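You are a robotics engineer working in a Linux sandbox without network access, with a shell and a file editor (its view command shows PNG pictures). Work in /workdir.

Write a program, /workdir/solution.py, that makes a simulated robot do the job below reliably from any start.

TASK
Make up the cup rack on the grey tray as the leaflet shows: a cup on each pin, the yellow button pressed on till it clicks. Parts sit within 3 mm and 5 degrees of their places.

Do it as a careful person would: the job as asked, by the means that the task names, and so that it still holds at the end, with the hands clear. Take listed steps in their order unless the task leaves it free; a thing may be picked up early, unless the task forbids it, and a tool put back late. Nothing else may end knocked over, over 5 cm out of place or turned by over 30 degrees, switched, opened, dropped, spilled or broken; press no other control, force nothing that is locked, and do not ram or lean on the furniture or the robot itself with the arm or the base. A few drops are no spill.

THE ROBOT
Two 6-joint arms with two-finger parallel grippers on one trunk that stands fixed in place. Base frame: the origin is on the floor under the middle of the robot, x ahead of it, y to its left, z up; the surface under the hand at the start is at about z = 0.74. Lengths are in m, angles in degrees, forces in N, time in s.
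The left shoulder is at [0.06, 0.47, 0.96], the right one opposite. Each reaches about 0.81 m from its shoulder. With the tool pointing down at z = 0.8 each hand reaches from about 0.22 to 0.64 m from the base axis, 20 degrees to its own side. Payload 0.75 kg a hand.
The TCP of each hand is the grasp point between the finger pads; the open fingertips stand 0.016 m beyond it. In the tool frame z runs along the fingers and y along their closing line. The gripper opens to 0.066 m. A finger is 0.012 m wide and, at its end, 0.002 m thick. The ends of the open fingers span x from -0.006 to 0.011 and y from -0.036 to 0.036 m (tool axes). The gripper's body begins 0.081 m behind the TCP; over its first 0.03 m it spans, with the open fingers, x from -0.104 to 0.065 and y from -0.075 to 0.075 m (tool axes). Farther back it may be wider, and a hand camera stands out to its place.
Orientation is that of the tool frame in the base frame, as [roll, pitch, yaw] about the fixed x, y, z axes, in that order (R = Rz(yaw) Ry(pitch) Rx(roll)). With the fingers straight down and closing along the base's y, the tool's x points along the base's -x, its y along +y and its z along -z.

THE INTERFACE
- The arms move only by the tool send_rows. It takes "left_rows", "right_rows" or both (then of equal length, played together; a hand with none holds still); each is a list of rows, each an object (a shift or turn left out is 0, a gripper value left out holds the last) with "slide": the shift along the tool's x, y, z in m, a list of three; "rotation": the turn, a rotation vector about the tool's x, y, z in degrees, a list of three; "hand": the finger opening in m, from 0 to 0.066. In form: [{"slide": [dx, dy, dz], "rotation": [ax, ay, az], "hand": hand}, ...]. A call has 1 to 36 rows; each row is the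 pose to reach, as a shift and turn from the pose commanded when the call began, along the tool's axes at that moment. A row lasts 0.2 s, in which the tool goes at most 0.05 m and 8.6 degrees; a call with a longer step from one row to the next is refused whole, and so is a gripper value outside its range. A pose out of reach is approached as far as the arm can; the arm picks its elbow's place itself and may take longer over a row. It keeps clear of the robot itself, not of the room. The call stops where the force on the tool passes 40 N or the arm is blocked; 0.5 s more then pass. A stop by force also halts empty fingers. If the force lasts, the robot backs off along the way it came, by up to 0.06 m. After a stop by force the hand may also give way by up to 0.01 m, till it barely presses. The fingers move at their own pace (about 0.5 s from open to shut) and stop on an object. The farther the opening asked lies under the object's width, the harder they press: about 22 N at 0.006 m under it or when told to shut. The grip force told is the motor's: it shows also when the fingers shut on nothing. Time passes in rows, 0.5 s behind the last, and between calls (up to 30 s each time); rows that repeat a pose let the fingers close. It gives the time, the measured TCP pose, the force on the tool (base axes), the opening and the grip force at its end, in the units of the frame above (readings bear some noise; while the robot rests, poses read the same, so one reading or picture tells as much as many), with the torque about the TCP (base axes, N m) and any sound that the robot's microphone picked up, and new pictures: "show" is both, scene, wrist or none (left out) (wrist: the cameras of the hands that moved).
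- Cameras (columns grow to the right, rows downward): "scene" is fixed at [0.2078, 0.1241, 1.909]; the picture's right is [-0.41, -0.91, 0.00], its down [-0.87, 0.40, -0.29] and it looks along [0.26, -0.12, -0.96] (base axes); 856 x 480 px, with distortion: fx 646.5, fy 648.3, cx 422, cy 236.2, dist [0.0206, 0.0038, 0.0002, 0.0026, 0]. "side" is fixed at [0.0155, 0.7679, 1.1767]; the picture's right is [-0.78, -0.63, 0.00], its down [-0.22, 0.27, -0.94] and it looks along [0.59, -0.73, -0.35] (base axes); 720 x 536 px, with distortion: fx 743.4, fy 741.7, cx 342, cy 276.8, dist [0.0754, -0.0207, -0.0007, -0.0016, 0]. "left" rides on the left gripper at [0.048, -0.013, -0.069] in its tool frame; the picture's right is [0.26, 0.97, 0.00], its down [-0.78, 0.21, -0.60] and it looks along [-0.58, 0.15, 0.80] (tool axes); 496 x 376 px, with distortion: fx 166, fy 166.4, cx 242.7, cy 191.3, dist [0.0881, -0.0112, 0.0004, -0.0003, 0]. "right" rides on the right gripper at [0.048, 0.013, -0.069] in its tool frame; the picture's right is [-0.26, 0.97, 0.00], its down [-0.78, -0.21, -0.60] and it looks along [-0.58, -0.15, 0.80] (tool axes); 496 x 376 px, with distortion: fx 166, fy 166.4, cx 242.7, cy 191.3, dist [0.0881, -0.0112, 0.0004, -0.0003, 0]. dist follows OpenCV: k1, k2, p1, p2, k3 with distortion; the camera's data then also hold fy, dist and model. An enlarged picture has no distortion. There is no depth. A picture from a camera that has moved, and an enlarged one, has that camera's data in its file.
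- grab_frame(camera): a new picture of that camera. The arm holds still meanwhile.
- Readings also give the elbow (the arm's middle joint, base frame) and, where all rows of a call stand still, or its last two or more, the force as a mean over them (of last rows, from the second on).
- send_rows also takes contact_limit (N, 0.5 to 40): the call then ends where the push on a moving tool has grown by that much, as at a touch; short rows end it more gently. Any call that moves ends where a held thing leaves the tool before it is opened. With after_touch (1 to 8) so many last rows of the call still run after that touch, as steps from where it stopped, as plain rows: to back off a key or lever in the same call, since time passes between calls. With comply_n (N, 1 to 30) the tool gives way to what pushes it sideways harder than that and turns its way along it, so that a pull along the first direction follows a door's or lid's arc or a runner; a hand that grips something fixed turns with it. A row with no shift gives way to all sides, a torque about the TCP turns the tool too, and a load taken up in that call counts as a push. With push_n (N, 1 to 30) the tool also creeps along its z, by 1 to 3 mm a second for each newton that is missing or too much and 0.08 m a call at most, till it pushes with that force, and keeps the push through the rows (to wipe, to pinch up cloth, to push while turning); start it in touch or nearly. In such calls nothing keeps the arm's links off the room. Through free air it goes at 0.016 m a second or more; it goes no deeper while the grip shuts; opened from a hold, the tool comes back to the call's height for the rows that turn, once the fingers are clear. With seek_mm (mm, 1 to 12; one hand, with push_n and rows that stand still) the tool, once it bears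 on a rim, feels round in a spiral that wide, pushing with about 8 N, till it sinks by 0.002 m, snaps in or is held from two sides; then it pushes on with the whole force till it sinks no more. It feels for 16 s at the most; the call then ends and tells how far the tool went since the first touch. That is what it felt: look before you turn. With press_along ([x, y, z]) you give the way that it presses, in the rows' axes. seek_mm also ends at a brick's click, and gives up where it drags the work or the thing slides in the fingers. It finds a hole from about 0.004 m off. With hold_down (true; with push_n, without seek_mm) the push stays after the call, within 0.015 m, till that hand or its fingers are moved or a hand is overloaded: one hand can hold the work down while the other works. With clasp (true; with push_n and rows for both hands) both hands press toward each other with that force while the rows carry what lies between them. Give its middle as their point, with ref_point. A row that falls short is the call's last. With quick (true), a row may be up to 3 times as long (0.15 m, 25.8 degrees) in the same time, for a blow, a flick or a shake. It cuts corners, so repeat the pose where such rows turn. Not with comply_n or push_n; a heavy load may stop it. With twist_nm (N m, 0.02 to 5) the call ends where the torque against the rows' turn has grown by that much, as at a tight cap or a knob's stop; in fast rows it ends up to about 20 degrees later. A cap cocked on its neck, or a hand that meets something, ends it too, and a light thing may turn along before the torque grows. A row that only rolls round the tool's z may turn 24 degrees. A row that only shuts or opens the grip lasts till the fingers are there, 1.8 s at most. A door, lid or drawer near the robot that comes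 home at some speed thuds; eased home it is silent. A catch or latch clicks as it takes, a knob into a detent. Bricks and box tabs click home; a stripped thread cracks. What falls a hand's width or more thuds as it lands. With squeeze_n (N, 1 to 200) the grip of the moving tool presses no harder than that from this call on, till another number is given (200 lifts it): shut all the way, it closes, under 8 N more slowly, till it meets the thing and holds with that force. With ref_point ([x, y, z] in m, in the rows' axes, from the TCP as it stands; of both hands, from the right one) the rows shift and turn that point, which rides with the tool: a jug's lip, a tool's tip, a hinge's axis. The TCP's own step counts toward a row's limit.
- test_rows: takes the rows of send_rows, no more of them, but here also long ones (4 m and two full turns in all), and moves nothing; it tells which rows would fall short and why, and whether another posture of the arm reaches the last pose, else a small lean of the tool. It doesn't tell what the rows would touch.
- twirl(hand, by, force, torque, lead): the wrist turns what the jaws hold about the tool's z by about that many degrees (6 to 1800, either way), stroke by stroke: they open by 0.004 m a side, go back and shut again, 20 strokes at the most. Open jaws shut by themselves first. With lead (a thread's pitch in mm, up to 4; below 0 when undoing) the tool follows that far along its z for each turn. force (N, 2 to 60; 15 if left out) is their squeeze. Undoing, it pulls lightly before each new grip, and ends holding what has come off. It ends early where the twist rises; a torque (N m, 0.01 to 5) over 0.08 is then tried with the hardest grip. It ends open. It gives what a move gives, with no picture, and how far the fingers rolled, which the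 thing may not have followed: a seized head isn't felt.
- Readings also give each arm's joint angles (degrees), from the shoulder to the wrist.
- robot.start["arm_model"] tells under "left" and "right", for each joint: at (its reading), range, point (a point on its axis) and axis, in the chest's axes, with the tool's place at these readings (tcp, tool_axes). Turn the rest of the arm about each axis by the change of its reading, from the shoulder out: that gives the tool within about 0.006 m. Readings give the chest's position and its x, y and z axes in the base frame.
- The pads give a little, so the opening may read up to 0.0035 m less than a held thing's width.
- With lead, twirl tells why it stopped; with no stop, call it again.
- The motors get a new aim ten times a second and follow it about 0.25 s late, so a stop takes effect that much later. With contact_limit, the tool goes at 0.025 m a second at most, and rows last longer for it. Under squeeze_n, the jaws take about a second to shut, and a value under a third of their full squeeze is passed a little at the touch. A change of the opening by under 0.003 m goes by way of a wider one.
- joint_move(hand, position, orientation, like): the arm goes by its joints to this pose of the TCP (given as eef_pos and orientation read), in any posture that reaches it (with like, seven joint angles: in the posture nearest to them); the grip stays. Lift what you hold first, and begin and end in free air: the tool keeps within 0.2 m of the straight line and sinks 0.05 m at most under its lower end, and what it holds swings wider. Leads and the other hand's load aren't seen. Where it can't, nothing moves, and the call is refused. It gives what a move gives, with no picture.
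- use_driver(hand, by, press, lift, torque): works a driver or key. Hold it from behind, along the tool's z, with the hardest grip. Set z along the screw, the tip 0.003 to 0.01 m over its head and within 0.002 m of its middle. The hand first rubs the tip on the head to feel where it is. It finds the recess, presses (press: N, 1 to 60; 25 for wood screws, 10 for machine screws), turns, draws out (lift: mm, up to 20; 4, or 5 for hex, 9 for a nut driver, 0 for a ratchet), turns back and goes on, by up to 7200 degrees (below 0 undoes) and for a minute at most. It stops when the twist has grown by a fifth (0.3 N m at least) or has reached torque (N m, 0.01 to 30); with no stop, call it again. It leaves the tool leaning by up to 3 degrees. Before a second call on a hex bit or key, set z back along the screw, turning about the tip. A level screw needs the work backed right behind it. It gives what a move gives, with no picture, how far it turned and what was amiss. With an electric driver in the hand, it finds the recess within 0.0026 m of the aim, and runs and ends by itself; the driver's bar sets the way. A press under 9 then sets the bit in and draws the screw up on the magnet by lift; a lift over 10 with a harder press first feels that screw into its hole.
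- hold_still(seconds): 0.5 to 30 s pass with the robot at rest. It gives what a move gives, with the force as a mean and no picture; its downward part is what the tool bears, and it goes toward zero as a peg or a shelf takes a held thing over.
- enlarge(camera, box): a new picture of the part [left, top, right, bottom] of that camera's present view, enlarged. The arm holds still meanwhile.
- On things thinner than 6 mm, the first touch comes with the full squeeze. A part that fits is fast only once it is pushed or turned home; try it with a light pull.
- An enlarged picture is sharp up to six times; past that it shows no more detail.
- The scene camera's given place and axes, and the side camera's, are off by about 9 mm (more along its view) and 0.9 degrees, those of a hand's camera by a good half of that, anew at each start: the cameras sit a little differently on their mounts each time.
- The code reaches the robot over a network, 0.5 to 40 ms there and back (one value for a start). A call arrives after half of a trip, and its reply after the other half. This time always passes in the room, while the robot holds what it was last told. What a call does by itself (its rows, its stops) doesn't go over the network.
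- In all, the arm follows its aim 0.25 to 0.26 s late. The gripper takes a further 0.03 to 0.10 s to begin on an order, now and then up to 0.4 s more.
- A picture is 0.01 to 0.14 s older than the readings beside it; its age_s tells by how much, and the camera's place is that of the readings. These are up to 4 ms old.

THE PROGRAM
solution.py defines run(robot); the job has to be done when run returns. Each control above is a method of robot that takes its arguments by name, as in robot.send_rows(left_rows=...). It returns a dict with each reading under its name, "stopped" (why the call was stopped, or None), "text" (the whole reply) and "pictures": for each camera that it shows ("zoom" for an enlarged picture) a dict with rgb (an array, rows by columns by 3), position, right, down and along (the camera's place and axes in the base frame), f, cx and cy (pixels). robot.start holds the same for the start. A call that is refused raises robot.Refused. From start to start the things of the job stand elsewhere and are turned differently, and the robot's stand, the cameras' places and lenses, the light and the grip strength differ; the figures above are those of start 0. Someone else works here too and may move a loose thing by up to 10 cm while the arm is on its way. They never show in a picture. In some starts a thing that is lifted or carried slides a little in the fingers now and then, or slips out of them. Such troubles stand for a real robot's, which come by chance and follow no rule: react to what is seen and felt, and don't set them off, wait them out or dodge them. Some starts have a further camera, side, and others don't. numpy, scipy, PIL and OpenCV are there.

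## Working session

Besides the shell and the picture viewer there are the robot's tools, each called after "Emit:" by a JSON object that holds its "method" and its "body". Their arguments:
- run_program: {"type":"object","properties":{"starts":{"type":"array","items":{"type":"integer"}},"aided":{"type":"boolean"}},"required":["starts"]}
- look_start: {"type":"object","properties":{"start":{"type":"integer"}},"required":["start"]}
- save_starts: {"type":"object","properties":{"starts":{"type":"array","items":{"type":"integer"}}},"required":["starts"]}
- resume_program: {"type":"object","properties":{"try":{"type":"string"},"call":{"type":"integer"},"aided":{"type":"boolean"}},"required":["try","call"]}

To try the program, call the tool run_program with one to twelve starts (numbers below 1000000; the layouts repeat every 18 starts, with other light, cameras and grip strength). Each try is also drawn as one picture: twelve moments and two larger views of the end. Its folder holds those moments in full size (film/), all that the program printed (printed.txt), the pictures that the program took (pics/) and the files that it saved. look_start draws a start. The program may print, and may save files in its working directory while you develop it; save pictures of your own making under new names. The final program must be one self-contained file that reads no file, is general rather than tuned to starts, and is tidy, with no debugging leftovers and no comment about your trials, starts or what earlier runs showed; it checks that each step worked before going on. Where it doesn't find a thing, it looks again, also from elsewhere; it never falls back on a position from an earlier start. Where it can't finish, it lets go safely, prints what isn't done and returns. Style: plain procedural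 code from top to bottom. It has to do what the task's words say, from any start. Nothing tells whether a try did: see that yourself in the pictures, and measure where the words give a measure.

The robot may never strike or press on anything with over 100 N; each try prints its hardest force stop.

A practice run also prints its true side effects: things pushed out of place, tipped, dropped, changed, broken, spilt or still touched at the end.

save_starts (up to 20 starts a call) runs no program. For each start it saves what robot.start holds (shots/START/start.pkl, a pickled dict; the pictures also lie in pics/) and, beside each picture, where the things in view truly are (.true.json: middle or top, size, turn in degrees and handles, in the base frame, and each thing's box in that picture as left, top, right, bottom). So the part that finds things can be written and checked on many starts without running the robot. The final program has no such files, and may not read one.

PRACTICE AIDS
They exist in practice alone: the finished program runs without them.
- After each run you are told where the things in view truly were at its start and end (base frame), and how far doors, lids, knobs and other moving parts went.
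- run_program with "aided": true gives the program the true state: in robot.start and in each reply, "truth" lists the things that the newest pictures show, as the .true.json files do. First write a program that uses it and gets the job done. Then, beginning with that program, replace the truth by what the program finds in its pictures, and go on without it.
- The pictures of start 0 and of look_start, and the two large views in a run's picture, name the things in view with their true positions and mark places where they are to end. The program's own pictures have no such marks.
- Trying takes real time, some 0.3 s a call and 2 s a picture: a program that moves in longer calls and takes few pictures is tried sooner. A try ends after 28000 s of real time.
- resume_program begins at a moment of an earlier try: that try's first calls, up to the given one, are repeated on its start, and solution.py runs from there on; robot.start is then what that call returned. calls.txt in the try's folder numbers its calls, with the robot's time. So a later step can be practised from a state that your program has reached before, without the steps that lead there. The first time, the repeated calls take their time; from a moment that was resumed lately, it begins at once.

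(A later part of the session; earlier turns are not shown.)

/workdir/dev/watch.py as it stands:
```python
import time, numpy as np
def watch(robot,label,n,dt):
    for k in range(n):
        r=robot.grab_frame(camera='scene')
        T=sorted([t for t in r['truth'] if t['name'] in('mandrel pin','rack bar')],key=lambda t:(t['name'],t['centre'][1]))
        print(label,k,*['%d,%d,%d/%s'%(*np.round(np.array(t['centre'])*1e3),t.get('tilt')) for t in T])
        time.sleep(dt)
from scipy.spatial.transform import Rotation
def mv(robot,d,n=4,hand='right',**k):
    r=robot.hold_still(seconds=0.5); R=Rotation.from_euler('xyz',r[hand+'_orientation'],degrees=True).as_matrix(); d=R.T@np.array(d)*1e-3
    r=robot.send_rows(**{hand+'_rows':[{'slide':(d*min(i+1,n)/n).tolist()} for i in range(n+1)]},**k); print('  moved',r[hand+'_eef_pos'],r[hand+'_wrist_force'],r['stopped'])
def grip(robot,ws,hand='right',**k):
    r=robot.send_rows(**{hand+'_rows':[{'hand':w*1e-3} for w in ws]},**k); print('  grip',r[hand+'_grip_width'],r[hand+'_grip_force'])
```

Emit:
{"method": "resume_program", "body": {"try": "017_start32", "call": 381, "aided": true}}

```text
start 32: the program ran to its end; ended at 553 s after 29 calls; force stops 0; side effects: none; picture: runs/022_start32/film.png
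truly, at the start (base frame, m): rack bar middle [0.638, 0.184, 0.749], turned -88.0 degrees; mandrel pin middle [0.443, -0.229, 0.824], turned -64.0 degrees; trimmed cup middle [0.28, 0.25, 0.784], turned -146.0 degrees; mandrel pin middle [0.497, -0.203, 0.824], turned -64.0 degrees; trimmed cup middle [0.358, 0.402, 0.784], turned 67.0 degrees; mandrel pin middle [0.55, -0.176, 0.824], turned -64.0 degrees; trimmed cup middle [0.373, 0.296, 0.784], turned -47.0 degrees; mandrel pin middle [0.496, -0.27, 0.824], turned -64.0 degrees; trimmed cup middle [0.505, 0.534, 0.784], turned 101.0 degrees; mandrel pin middle [0.55, -0.243, 0.824], turned -64.0 degrees; trimmed cup middle [0.723, 0.355, 0.784], turned 9.0 degrees; lot button middle [0.624, -0.017, 0.748], turned 83.0 degrees; grey set-up tray middle [0.488, 0.11, 0.761], turned -90.0 degrees; pin block middle [0.51, -0.23, 0.755], turned -64.0 degrees
truly, at the end (base frame, m): rack bar middle [0.488, 0.111, 0.769], turned -90.0 degrees; mandrel pin middle [0.489, 0.251, 0.832], turned -30.0 degrees; trimmed cup middle [0.28, 0.25, 0.784], turned -146.0 degrees; mandrel pin middle [0.488, -0.029, 0.832], turned -52.0 degrees; trimmed cup middle [0.358, 0.402, 0.784], turned 67.0 degrees; mandrel pin middle [0.488, 0.041, 0.832], turned -33.0 degrees; trimmed cup middle [0.373, 0.296, 0.784], turned -47.0 degrees; mandrel pin middle [0.488, 0.18, 0.832], turned -5.0 degrees; trimmed cup middle [0.505, 0.534, 0.784], turned 101.0 degrees; mandrel pin middle [0.488, 0.111, 0.832], turned -67.0 degrees; trimmed cup middle [0.723, 0.355, 0.784], turned 9.0 degrees; lot button middle [0.442, 0.215, 0.766], turned -148.0 degrees; grey set-up tray middle [0.488, 0.11, 0.761], turned -90.0 degrees; pin block middle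 [0.51, -0.23, 0.755], turned -64.0 degrees; leaflet middle [0.806, 0.028, 0.873], turned -89.0 degrees
  moved [0.4875, 0.0368, 0.8693] [-3.7, -2.7, 3.4] None
down4 0 488,-29,832/0 487,40,833/1 488,111,832/0 488,180,832/0 489,251,832/0 488,111,769/0
  moved [0.4883, 0.0376, 0.869] [-2.0, -1.7, 4.3] None
down8 0 488,-29,832/0 488,41,833/0 488,111,832/0 488,180,832/0 489,251,832/0 488,111,769/0
down8 1 488,-29,832/0 488,41,833/0 488,111,832/0 488,180,832/0 489,251,832/0 488,111,769/0
  grip 0.0157 8.2
w13 0 488,-29,832/0 488,41,833/0 488,111,832/0 488,180,832/0 489,251,832/0 488,111,769/0
w13 1 488,-29,832/0 488,41,833/0 488,111,832/0 488,180,832/0 489,251,832/0 488,111,769/0
  grip 0.0173 0.1
w17 0 488,-29,832/0 488,41,832/0 488,111,832/0 488,180,832/0 489,251,832/0 488,111,769/0
w17 1 488,-29,832/0 488,41,832/0 488,111,832/0 488,180,832/0 489,251,832/0 488,111,769/0
  grip 0.0213 0.0
w21 0 488,-29,832/0 488,41,832/0 488,111,832/0 488,180,832/0 489,251,832/0 488,111,769/0
w21 1 488,-29,832/0 488,41,832/0 488,111,832/0 488,180,832/0 489,251,832/0 488,111,769/0
  grip 0.0335 0.0
w33 0 488,-29,832/0 488,41,832/0 488,111,832/0 488,180,832/0 489,251,832/0 488,111,769/0
w33 1 488,-29,832/0 488,41,832/0 488,111,832/0 488,180,832/0 489,251,832/0 488,111,769/0
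w33 2 488,-29,832/0 488,41,832/0 488,111,832/0 488,180,832/0 489,251,832/0 488,111,769/0
  grip 0.0154 24.1
shut 0 488,-29,832/0 488,41,833/0 488,111,832/0 488,180,832/0 489,251,832/0 488,111,769/0
shut 1 488,-29,832/0 488,41,833/0 488,111,832/0 488,180,832/0 489,251,832/0 488,111,769/0
shut 2 488,-29,832/0 488,41,833/0 488,111,832/0 488,180,832/0 489,251,832/0 488,111,769/0
shut 3 488,-29,832/0 488,41,833/0 488,111,832/0 488,180,832/0 489,251,832/0 488,111,769/0
  grip 0.0332 0.0
w33 0 488,-29,832/0 488,41,832/0 488,111,832/0 488,180,832/0 489,251,832/0 488,111,769/0
w33 1 488,-29,832/0 488,41,832/0 488,111,832/0 488,180,832/0 489,251,832/0 488,111,769/0
w33 2 488,-29,832/0 488,41,832/0 488,111,832/0 488,180,832/0 489,251,832/0 488,111,769/0
```

```bash
cd /workdir && cat dev/watch.py > solution.py; cat >> solution.py <<'EOF'
def run(robot):
    grip(robot,[33,33]); watch(robot,'w33',3,0.7)
    grip(robot,[0,0]); watch(robot,'shut',4,0.5)
    mv(robot,(0,0,-4)); watch(robot,'down4',2,0.3)
    mv(robot,(0,0,-4)); watch(robot,'down8',3,0.3)
    grip(robot,[13,13]); watch(robot,'w13',1,0.3)
    grip(robot,[17,17]); watch(robot,'w17',2,0.3)
    grip(robot,[33,33]); watch(robot,'w33',3,0.5)
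EOF
python3 -m py_compile solution.py && echo ok
```

```text
ok
```

Emit:
{"method": "resume_program", "body": {"try": "017_start32", "call": 381, "aided": true}}

```text
start 32: the program ran to its end; ended at 553 s after 27 calls; force stops 0; side effects: none; picture: runs/023_start32/film.png
truly, at the start (base frame, m): rack bar middle [0.638, 0.184, 0.749], turned -88.0 degrees; mandrel pin middle [0.443, -0.229, 0.824], turned -64.0 degrees; trimmed cup middle [0.28, 0.25, 0.784], turned -146.0 degrees; mandrel pin middle [0.497, -0.203, 0.824], turned -64.0 degrees; trimmed cup middle [0.358, 0.402, 0.784], turned 67.0 degrees; mandrel pin middle [0.55, -0.176, 0.824], turned -64.0 degrees; trimmed cup middle [0.373, 0.296, 0.784], turned -47.0 degrees; mandrel pin middle [0.496, -0.27, 0.824], turned -64.0 degrees; trimmed cup middle [0.505, 0.534, 0.784], turned 101.0 degrees; mandrel pin middle [0.55, -0.243, 0.824], turned -64.0 degrees; trimmed cup middle [0.723, 0.355, 0.784], turned 9.0 degrees; lot button middle [0.624, -0.017, 0.748], turned 83.0 degrees; grey set-up tray middle [0.488, 0.11, 0.761], turned -90.0 degrees; pin block middle [0.51, -0.23, 0.755], turned -64.0 degrees
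truly, at the end (base frame, m): rack bar middle [0.488, 0.11, 0.769], turned -90.0 degrees; mandrel pin middle [0.489, 0.25, 0.832], turned -30.0 degrees; trimmed cup middle [0.28, 0.25, 0.784], turned -146.0 degrees; mandrel pin middle [0.488, -0.03, 0.832], turned -52.0 degrees; trimmed cup middle [0.358, 0.402, 0.784], turned 67.0 degrees; mandrel pin middle [0.488, 0.04, 0.832], turned -35.0 degrees; trimmed cup middle [0.373, 0.296, 0.784], turned -47.0 degrees; mandrel pin middle [0.488, 0.18, 0.832], turned -6.0 degrees; trimmed cup middle [0.505, 0.534, 0.784], turned 101.0 degrees; mandrel pin middle [0.488, 0.11, 0.832], turned -67.0 degrees; trimmed cup middle [0.723, 0.355, 0.784], turned 9.0 degrees; lot button middle [0.442, 0.215, 0.766], turned -148.0 degrees; grey set-up tray middle [0.488, 0.11, 0.761], turned -90.0 degrees; pin block middle [0.51, -0.23, 0.755], turned -64.0 degrees; leaflet middle [0.806, 0.028, 0.873], turned -89.0 degrees
  grip 0.0332 0.1
w33 0 488,-30,832/0 488,40,832/0 488,110,832/0 488,180,832/0 489,250,832/0 488,110,769/0
w33 1 488,-30,832/0 488,40,832/0 488,110,832/0 488,180,832/0 489,250,832/0 488,110,769/0
w33 2 488,-30,832/0 488,40,832/0 488,110,832/0 488,180,832/0 489,250,832/0 488,110,769/0
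  grip 0.0151 24.1
shut 0 488,-30,832/0 487,41,833/1 488,110,832/0 488,180,832/0 489,250,832/0 488,110,769/0
shut 1 488,-30,832/0 487,41,833/1 488,110,832/0 488,180,832/0 489,250,832/0 488,110,769/0
shut 2 488,-30,832/0 487,41,833/1 488,110,832/0 488,180,832/0 489,250,832/0 488,110,769/0
shut 3 488,-30,832/0 487,41,833/1 488,110,832/0 488,180,832/0 489,250,832/0 488,110,769/0
  moved [0.488, 0.0369, 0.8714] [-8.7, -10.9, 2.1] None
down4 0 488,-30,832/0 488,41,833/1 488,110,832/0 488,180,832/0 489,250,832/0 488,110,769/0
down4 1 488,-30,832/0 488,41,833/1 488,110,832/0 488,180,832/0 489,250,832/0 488,110,769/0
  moved [0.4886, 0.0377, 0.8715] [-1.3, -1.0, 6.0] None
down8 0 488,-30,832/0 489,42,833/1 488,110,832/0 488,180,832/0 489,250,832/0 488,110,769/0
down8 1 488,-30,832/0 489,42,833/1 488,110,832/0 488,180,832/0 489,250,832/0 488,110,769/0
down8 2 488,-30,832/0 489,42,833/1 488,110,832/0 488,180,832/0 489,250,832/0 488,110,769/0
  grip 0.0157 7.9
w13 0 488,-30,832/0 488,42,833/2 488,110,832/0 488,180,832/0 489,250,832/0 488,110,769/0
  grip 0.0167 0.6
w17 0 488,-30,832/0 488,40,833/0 488,110,832/0 488,180,832/0 489,250,832/0 488,110,769/0
w17 1 488,-30,832/0 488,40,833/0 488,110,832/0 488,180,832/0 489,250,832/0 488,110,769/0
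  grip 0.0327 0.0
w33 0 488,-30,832/0 488,40,832/0 488,110,832/0 488,180,832/0 489,250,832/0 488,110,769/0
w33 1 488,-30,832/0 488,40,832/0 488,110,832/0 488,180,832/0 489,250,832/0 488,110,769/0
w33 2 488,-30,832/0 488,40,832/0 488,110,832/0 488,180,832/0 489,250,832/0 488,110,769/0
```

```bash
cd /workdir && cat dev/watch.py > solution.py; cat >> solution.py <<'EOF'
def jitter(robot):
    time.sleep(1.5); r=robot.grab_frame(camera='scene'); return sum(t.get('tilt',0) for t in r['truth'] if t['name']=='mandrel pin')>3
def run(robot):
    watch(robot,'held',2,0.3)
    for k in range(8):
        grip(robot,[33,33])
        if jitter(robot): break
        grip(robot,[0,0]); mv(robot,(0,0,(10 if k==0 else 1)))
        watch(robot,'up',1,0)
    watch(robot,'w33',2,0.3)
    grip(robot,[0,0]); watch(robot,'shut',5,0.7)
    mv(robot,(0,0,-6)); watch(robot,'down',2,0.5)
    mv(robot,(0,0,-6)); watch(robot,'down',3,0.5)
    grip(robot,[13,13]); watch(robot,'w13',1,0.3)
    grip(robot,[17,17]); watch(robot,'w17',2,0.3)
    grip(robot,[33,33]); watch(robot,'w33',3,0.5)
EOF
python3 -m py_compile solution.py && echo ok
```

```text
ok
```

Emit:
{"method": "resume_program", "body": {"try": "017_start32", "call": 381, "aided": true}}

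```text
start 32: the program ran to its end; ended at 556 s after 30 calls; force stops 0; side effects: none; picture: runs/024_start32/film.png
truly, at the start (base frame, m): rack bar middle [0.638, 0.184, 0.749], turned -88.0 degrees; mandrel pin middle [0.443, -0.229, 0.824], turned -64.0 degrees; trimmed cup middle [0.28, 0.25, 0.784], turned -146.0 degrees; mandrel pin middle [0.497, -0.203, 0.824], turned -64.0 degrees; trimmed cup middle [0.358, 0.402, 0.784], turned 67.0 degrees; mandrel pin middle [0.55, -0.176, 0.824], turned -64.0 degrees; trimmed cup middle [0.373, 0.296, 0.784], turned -47.0 degrees; mandrel pin middle [0.496, -0.27, 0.824], turned -64.0 degrees; trimmed cup middle [0.505, 0.534, 0.784], turned 101.0 degrees; mandrel pin middle [0.55, -0.243, 0.824], turned -64.0 degrees; trimmed cup middle [0.723, 0.355, 0.784], turned 9.0 degrees; lot button middle [0.624, -0.017, 0.748], turned 83.0 degrees; grey set-up tray middle [0.488, 0.11, 0.761], turned -90.0 degrees; pin block middle [0.51, -0.23, 0.755], turned -64.0 degrees
truly, at the end (base frame, m): rack bar middle [0.486, 0.103, 0.769], turned -91.0 degrees; mandrel pin middle [0.487, 0.243, 0.833], turned 147.0 degrees; trimmed cup middle [0.28, 0.25, 0.784], turned -146.0 degrees; mandrel pin middle [0.485, -0.042, 0.833], turned 34.0 degrees; trimmed cup middle [0.358, 0.402, 0.784], turned 67.0 degrees; mandrel pin middle [0.481, 0.034, 0.833], turned -57.0 degrees; trimmed cup middle [0.373, 0.296, 0.784], turned -47.0 degrees; mandrel pin middle [0.488, 0.174, 0.833], turned -146.0 degrees; trimmed cup middle [0.505, 0.534, 0.784], turned 101.0 degrees; mandrel pin middle [0.489, 0.103, 0.833], turned 86.0 degrees; trimmed cup middle [0.723, 0.355, 0.784], turned 9.0 degrees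; lot button middle [0.442, 0.209, 0.766], turned -149.0 degrees; grey set-up tray middle [0.487, 0.104, 0.761], turned -91.0 degrees; pin block middle [0.51, -0.23, 0.755], turned -64.0 degrees; leaflet middle [0.806, 0.028, 0.873], turned -89.0 degrees
held 0 488,-29,832/0 487,40,835/1 488,111,832/0 488,180,832/0 489,251,832/0 488,111,769/0
held 1 488,-29,832/0 487,40,835/1 488,111,832/0 488,180,832/0 489,251,832/0 488,111,769/0
  grip 0.0332 0.1
w33 0 488,-29,834/2 487,41,835/2 486,113,833/3 489,182,834/1 491,249,835/5 488,113,769/0
w33 1 494,-29,834/5 484,40,833/5 491,112,833/3 487,182,833/1 485,247,833/5 488,112,769/0
  grip 0.0157 24.0
shut 0 488,-27,833/1 486,40,833/3 485,112,834/3 488,176,835/5 490,258,835/5 488,112,769/0
shut 1 488,-32,833/3 486,39,833/2 486,114,834/3 486,180,833/1 484,250,833/2 487,111,769/0
shut 2 484,-29,833/2 486,39,835/1 488,111,833/2 486,180,832/1 485,251,833/2 487,110,769/0
shut 3 486,-28,833/1 486,39,835/2 487,111,833/0 487,181,834/0 488,251,834/1 487,110,769/0
shut 4 488,-32,833/3 486,39,834/2 492,109,834/5 484,183,833/4 482,251,835/5 487,111,769/0
  moved [0.488, 0.0381, 0.8679] [-1.2, -1.0, 5.8] None
down 0 487,-30,833/1 487,40,833/1 489,110,833/2 487,181,833/2 488,249,833/0 487,109,769/0
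down 1 489,-30,836/2 487,40,833/1 487,104,837/5 489,183,838/3 485,251,835/2 487,110,771/2
  moved [0.4886, 0.0383, 0.8626] [0.0, 0.3, 7.9] None
down 0 487,-30,833/1 488,40,833/1 488,109,833/1 489,177,833/2 488,249,834/0 488,109,769/0
down 1 484,-34,835/3 487,40,833/1 489,111,833/1 488,180,835/2 488,249,834/1 488,109,769/1
down 2 491,-29,833/3 488,40,833/1 487,109,834/1 490,180,833/2 488,247,833/1 488,109,769/0
  grip 0.0154 8.4
w13 0 491,-29,833/4 488,38,834/1 491,103,834/5 486,184,835/6 488,254,833/5 489,109,769/0
  grip 0.0165 0.1
w17 0 485,-36,834/3 486,37,833/1 487,105,833/1 486,177,833/1 489,247,833/2 487,107,769/0
w17 1 491,-34,833/4 487,38,833/2 485,102,833/4 490,171,834/5 482,249,834/5 487,106,769/0
  grip 0.0327 0.0
w33 0 485,-34,835/3 489,37,836/4 486,107,834/3 490,171,837/3 491,246,835/4 487,104,770/1
w33 1 485,-41,834/5 487,29,833/5 488,108,834/4 485,172,833/3 486,242,834/3 487,104,769/0
w33 2 486,-43,833/5 481,34,833/5 488,103,834/2 488,175,834/2 490,242,833/2 487,103,769/0
```

```bash
cd /workdir && cat dev/watch.py > solution.py; cat >> solution.py <<'EOF'
def jitter(robot):
    time.sleep(1.5); r=robot.grab_frame(camera='scene'); return sum(t.get('tilt',0) for t in r['truth'] if t['name']=='mandrel pin')>3
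def run(robot):
    watch(robot,'held',2,0.3)
    for k in range(8):
        grip(robot,[33,33])
        if jitter(robot): break
        grip(robot,[0,0]); mv(robot,(0,0,(10 if k==0 else 1)))
        watch(robot,'up',1,0)
    watch(robot,'w33',2,0.3)
    grip(robot,[0,0]); watch(robot,'shut',1,0.7)
    mv(robot,(0,0,45)); watch(robot,'out',12,1.5)
EOF
python3 -m py_compile solution.py && echo ok
```

```text
ok
```

Emit:
{"method": "resume_program", "body": {"try": "017_start32", "call": 381, "aided": true}}

```text
start 32: the program ran to its end; ended at 559 s after 22 calls; force stops 0; side effects: mk pin2 is still touched; mk pin3 does not stay where it was left; mk pin4 does not stay where it was left; mk pin1 does not stay where it was left; mk bar does not stay where it was left; picture: runs/025_start32/film.png
truly, at the start (base frame, m): rack bar middle [0.638, 0.184, 0.749], turned -88.0 degrees; mandrel pin middle [0.443, -0.229, 0.824], turned -64.0 degrees; trimmed cup middle [0.28, 0.25, 0.784], turned -146.0 degrees; mandrel pin middle [0.497, -0.203, 0.824], turned -64.0 degrees; trimmed cup middle [0.358, 0.402, 0.784], turned 67.0 degrees; mandrel pin middle [0.55, -0.176, 0.824], turned -64.0 degrees; trimmed cup middle [0.373, 0.296, 0.784], turned -47.0 degrees; mandrel pin middle [0.496, -0.27, 0.824], turned -64.0 degrees; trimmed cup middle [0.505, 0.534, 0.784], turned 101.0 degrees; mandrel pin middle [0.55, -0.243, 0.824], turned -64.0 degrees; trimmed cup middle [0.723, 0.355, 0.784], turned 9.0 degrees; lot button middle [0.624, -0.017, 0.748], turned 83.0 degrees; grey set-up tray middle [0.488, 0.11, 0.761], turned -90.0 degrees; pin block middle [0.51, -0.23, 0.755], turned -64.0 degrees
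truly, at the end (base frame, m): rack bar middle [0.486, 0.109, 0.769], turned -90.0 degrees; mandrel pin middle [0.485, 0.246, 0.833], turned 124.0 degrees; trimmed cup middle [0.28, 0.25, 0.784], turned -146.0 degrees; mandrel pin middle [0.487, -0.031, 0.833], turned 146.0 degrees; trimmed cup middle [0.358, 0.402, 0.784], turned 67.0 degrees; mandrel pin middle [0.486, 0.037, 0.86], turned -82.0 degrees; trimmed cup middle [0.373, 0.296, 0.784], turned -47.0 degrees; mandrel pin middle [0.489, 0.18, 0.833], turned 145.0 degrees; trimmed cup middle [0.505, 0.534, 0.784], turned 101.0 degrees; mandrel pin middle [0.486, 0.109, 0.832], turned -170.0 degrees; trimmed cup middle [0.723, 0.355, 0.784], turned 9.0 degrees; lot button middle [0.44, 0.214, 0.766], turned -148.0 degrees; grey set-up tray middle [0.486, 0.109, 0.761], turned -90.0 degrees; pin block middle [0.51, -0.23, 0.755], turned -64.0 degrees; leaflet middle [0.806, 0.028, 0.873], turned -89.0 degrees
held 0 488,-29,832/0 487,40,835/1 488,111,832/0 488,180,832/0 489,251,832/0 488,111,769/0
held 1 488,-29,832/0 487,40,835/1 488,111,832/0 488,180,832/0 489,251,832/0 488,111,769/0
  grip 0.0332 0.1
w33 0 488,-29,834/2 486,41,834/3 481,113,833/6 492,182,834/4 491,247,836/6 488,113,769/1
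w33 1 493,-29,833/4 484,42,833/4 493,113,834/4 488,182,833/1 485,248,834/4 488,112,769/0
  grip 0.0157 24.0
shut 0 488,-27,833/1 486,40,833/3 485,112,834/3 488,176,835/5 490,258,835/5 488,112,769/0
  moved [0.4846, 0.0326, 0.8911] [-1.0, -1.3, -7.7] None
out 0 491,-31,835/3 484,35,853/3 487,109,833/1 488,183,834/3 487,248,832/2 487,110,769/0
out 1 487,-25,834/3 484,36,854/3 488,113,833/1 488,184,834/2 488,256,834/4 488,112,769/1
out 2 492,-26,834/5 485,36,855/3 488,112,834/1 488,189,834/5 492,252,834/2 488,113,770/0
out 3 488,-28,836/1 485,36,855/3 489,105,839/5 489,178,835/3 498,251,834/10 487,111,771/5
out 4 487,-30,832/0 485,36,856/4 490,104,838/6 489,181,833/2 487,255,833/5 487,110,769/1
out 5 488,-25,834/5 485,36,857/4 485,108,833/2 486,182,833/3 489,248,833/2 487,109,769/0
out 6 485,-34,833/4 485,36,857/4 488,112,833/2 487,184,833/4 490,254,833/4 487,110,769/0
out 7 487,-32,834/3 485,36,858/4 492,110,833/5 487,181,833/1 487,254,833/3 487,111,769/0
out 8 487,-30,833/1 485,37,858/4 484,113,834/4 485,179,836/0 484,253,835/3 485,109,770/0
out 9 486,-33,833/3 485,37,859/4 485,110,833/0 484,181,833/1 485,246,834/4 486,110,769/0
out 10 486,-29,833/1 486,37,859/4 487,110,833/2 485,184,833/3 483,252,833/3 486,110,769/0
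out 11 487,-31,833/2 486,37,860/4 490,110,833/4 491,179,834/5 488,244,834/5 486,110,769/0
```

```bash
cd /workdir && grep -n "slide_bar" runs/017_start26/trace.txt; sed -n 37,72p runs/017_start26/trace.txt | cut -c1-250; grep -h -A1 "'n': \(2[0-9]\|3[0-6]\|1[5-9]\)}" runs/017_start19/trace.txt | grep err | awk '{print}' | cut -c1-150 | sort -t'[' -k3 | head -0; python3 - <<'EOF'
import re,glob,numpy as np
E=[]
for f in glob.glob('/workdir/runs/017_*/trace.txt'):
    L=open(f).read().split('\n')
    for a,b in zip(L,L[1:]):
        if '<< travel (True' in b and 'err' in a:
            v=[list(map(float,x.split())) for x in re.findall(r'\[([-\d. e+]+)\]',a)]
            if abs(v[2][0])<68: E.append(v[0]+v[1]+v[3])
E=np.array(E); print(len(E)); print(np.percentile(E[:,2],[0,2,10,50,90,100])); print(E[np.argsort(E[:,2])[:8]])
EOF
```

```text
37:[6 c14 55s] >> slide_bar cost=6.9 hand=left name=bar height=10
63:[9 c27 90s] << slide_bar (np.True_, array([ 17.9, -20.1,  -0. ,  -0. ,   0. ,   8.4]))
[6 c14 55s] >> slide_bar cost=6.9 hand=left name=bar height=10
[6 c15 62s]     send_rows l {'n': 31} t50 [628.4 349.2 821.3] F [-8.8, 2.6, 2.5] w66.0 0.0   
[6 c15 62s]       err [-0.5 -7.   0.7] dq [-5.9  0.6 -2.6 -4.3  1.4 -0.9] q [-12.  41.  78.   1.  39. -13.] way [-1  1  1  1 -1 -1]
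[6 c15 62s] << travel (True, 'left')
[7 c16 64s]   locate left 0.88 step [-4.6 -7.  -2.3  0.3  0.1 -0.1] sd [2.5 3.3 1.1 0.3 0.4 0.5] bar:297/0.9
[7 c17 66s]     send_rows l {'n': 4} t52 [630.8 360.6 812.7] F [1.0, -1.9, 2.9] w66.0 0.0   
[7 c17 66s]       err [ 3.4 -4.9  4.5] dq [-3.4 -1.  -5.7 -2.6 -2.1  4.9] q [-11.  41.  79.   2.  36. -12.] way [ 1  1  1  1 -1  1]
[7 c18 67s]     send_rows l {'n': 2} t53 [626.3 363.3 807.5] F [-2.8, -0.2, 1.5] w66.0 0.0   
[7 c18 67s]       err [-1.1 -1.9 -0.6] dq [-1.4  0.7 -0.9 -4.   3.2  1.5] q [-11.  41.  80.   2.  37. -13.] way [ 1  1  1  1  1 -1]
[7 c19 69s]     send_rows l {'n': 5} t55 [637.4 364.7 782.7] F [-9.9, 1.5, 3.0] w66.0 0.0   
[7 c19 69s]       err [ 0.2 -1.  -1.5] dq [-0.1  2.  -0.3 -3.8 -2.7 -0.2] q [-11.  46.  77.   2.  35. -13.] way [ 1  1 -1  1 -1 -1]
[8 c20 70s]   locate left 0.84 step [-0.4  0.1 -0.   0.1  0.1 -0. ] sd [1.4 1.4 0.6 0.3 0.3 0.4] bar:223/0.8
[8 c21 71s]     send_rows l {'n': 2} t56 [639.5 366.1 779.6] F [-10.7, 2.8, 2.5] w66.0 0.0   
[8 c21 71s]       err [1.  0.4 0.2] dq [ 0.6 -0.1  0.7  0.4 -4.1  0.4] q [-11.  46.  77.   2.  34. -13.] way [-1  1 -1  1 -1 -1]
[8 c21 71s] << approach True
[8 c22 73s]     send_rows l {'n': 3} t57 [640.1 365.6 773.6] F [-11.9, 2.5, 2.6] w66.0 0.0   
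[8 c22 73s]       err [-0.6  0.  -0.2] dq [-0.6  0.3 -1.   2.   3.6 -2.2] q [-11.  47.  76.   3.  35. -13.] way [-1  1 -1  1  1 -1]
[8 c23 75s]     send_rows l {'n': 3} t58 [639.5 365.8 772.1] F [-2.9, 0.1, 10.1] w66.0 0.2   
[8 c23 75s]       err [-1.3  0.3 -1.7] dq [ 0.1  2.  -1.9 -1.2  5.4  0.9] q [-11.  47.  75.   2.  35. -13.] way [ 1  1  1 -1 -1  1]
[8 c24 84s]     send_rows l {'n': 23} t63 [574.9 502.4 777.2] F [9.7, -3.7, 0.9] w65.8 0.0   
[8 c24 84s]       err [  1.4 -15.5   2.3] dq [-16.2  -2.7  -0.4  -6.9   2.8  -1.9] q [  5.  35.  99. -12.  23.  16.] way [ 1 -1  1 -1 -1  1]
[8 c25 88s]     send_rows l {'n': 6} t65 [573.9 500.7 791.1] F [1.8, -0.9, -5.5] w66.0 0.0   
[8 c25 88s]       err [-1.2 -1.1 -1.3] dq [  0.9   1.4  -0.7 -11.3   4.7   5.8] q [  6.  34.  99. -13.  25.  16.] way [ 1 -1 -1  1  1 -1]
[8 c26 89s]     send_rows l {'n': 5} t66 [560.5 498.4 824. ] F [8.4, -0.2, -4.4] w66.0 0.1   
[8 c26 89s]       err [-0.6 -2.2  0.3] dq [-2.5 -0.2 -1.4  1.6  4.9 -1.5] q [  6.  28. 102. -12.  29.  15.] way [ 1 -1  1  1  1 -1]
[9 c27 90s]   locate left 0.76 step [ 1.8 -0.2 -1.4 -0.   0.   0.4] sd [2.7 2.5 1.1 0.3 0.4 0.5] bar:295/0.8
[9 c27 90s] << slide_bar (np.True_, array([ 17.9, -20.1,  -0. ,  -0. ,   0. ,   8.4]))
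[9 c28 96s]     send_rows l {'n': 29} t73 [ 138.3  783.2 1067. ] F [1.6, 5.2, 2.1] w66.0 0.1   
[9 c28 96s]       err [-6.6 -0.9 -5.7] dq [ 6.2 -1.2 11.5  8.1 -5.6 -4.3] q [ 79. -14. 105.  -5.  79.   7.] way [ 1 -1  1  1  1 -1]
[9 c28 96s] << travel (True, 'left')
[9 c29 99s] << find ('bar', array([607.4, 375.5]))
[10 c31 103s] == survey tray:206/0.80 leaflet:134/0.97 bar:151/0.44!! block:96/0.74 button:17/0.75 cup 1:36/0.94 cup 2:37/0.93 cup 3:37/0.90 cup 4:36/0.90 cup 5:33/0.82 pin 1:176/0.69 pin 2:169/0.65 pin 3:161/0.59 pin 4:176/0.71 pin 5:172/0.71 LOST [
[10 c31 103s] >> try_plan cost=6.0 hand=left name=bar height=10 lean=28 turn=0 seat tray [ 0.  0. 20.]
[10 c32 109s]     send_rows l {'n': 34} t82 [604.6 409.7 813.8] F [1.0, 0.9, 3.1] w56.0 0.1   
[10 c32 109s]       err [ 3.3 -1.4 -0.1] dq [ -1.1   6.2 -11.5  -1.4   3.5  -0.1] q [  5.  49.  67. -36.  69. 101.] way [-1  1  1 -1 -1  1]
[10 c32 109s] << travel (True, 'left')
143
[-20.6  -10.78  -7.78   2.4    8.06  15.4 ]
[[ -7.1  -7.6 -20.6   1.3  12.3   8.5   3.8   5.6  -6.7   1.    1.   -1.
   -1.   -1.    1. ]
 [  2.1 -11.  -18.4  -4.2  12.1  10.7 -14.   -7.9   2.7   1.    1.   -1.
    1.   -1.   -1. ]
 [ -2.1   3.3 -11.2   6.4  14.6  -9.1 -23.1   5.   13.8   1.    1.    1.
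   -1.   -1.    1. ]
 [  1.3  -1.9 -10.7   5.7  13.8   3.  -18.8  -0.6   9.9   1.    1.   -1.
   -1.   -1.    1. ]
 [  1.9  -0.6  -9.7   0.4  19.6 -19.8  -5.8   7.5  -1.    1.    1.   -1.
   -1.   -1.    1. ]
 [ -2.6   0.   -9.5   2.6   9.3  -2.7 -10.    3.8  -2.5   1.    1.    1.
    1.   -1.   -1. ]
 [  3.6  -3.5  -9.3  -1.1  13.1   1.9 -13.3   0.4   5.    1.    1.    1.
   -1.   -1.    1. ]
 [  4.8  -3.4  -9.1  -1.2  12.9   1.9 -15.8  -2.2   6.2   1.    1.    1.
   -1.   -1.    1. ]]
```

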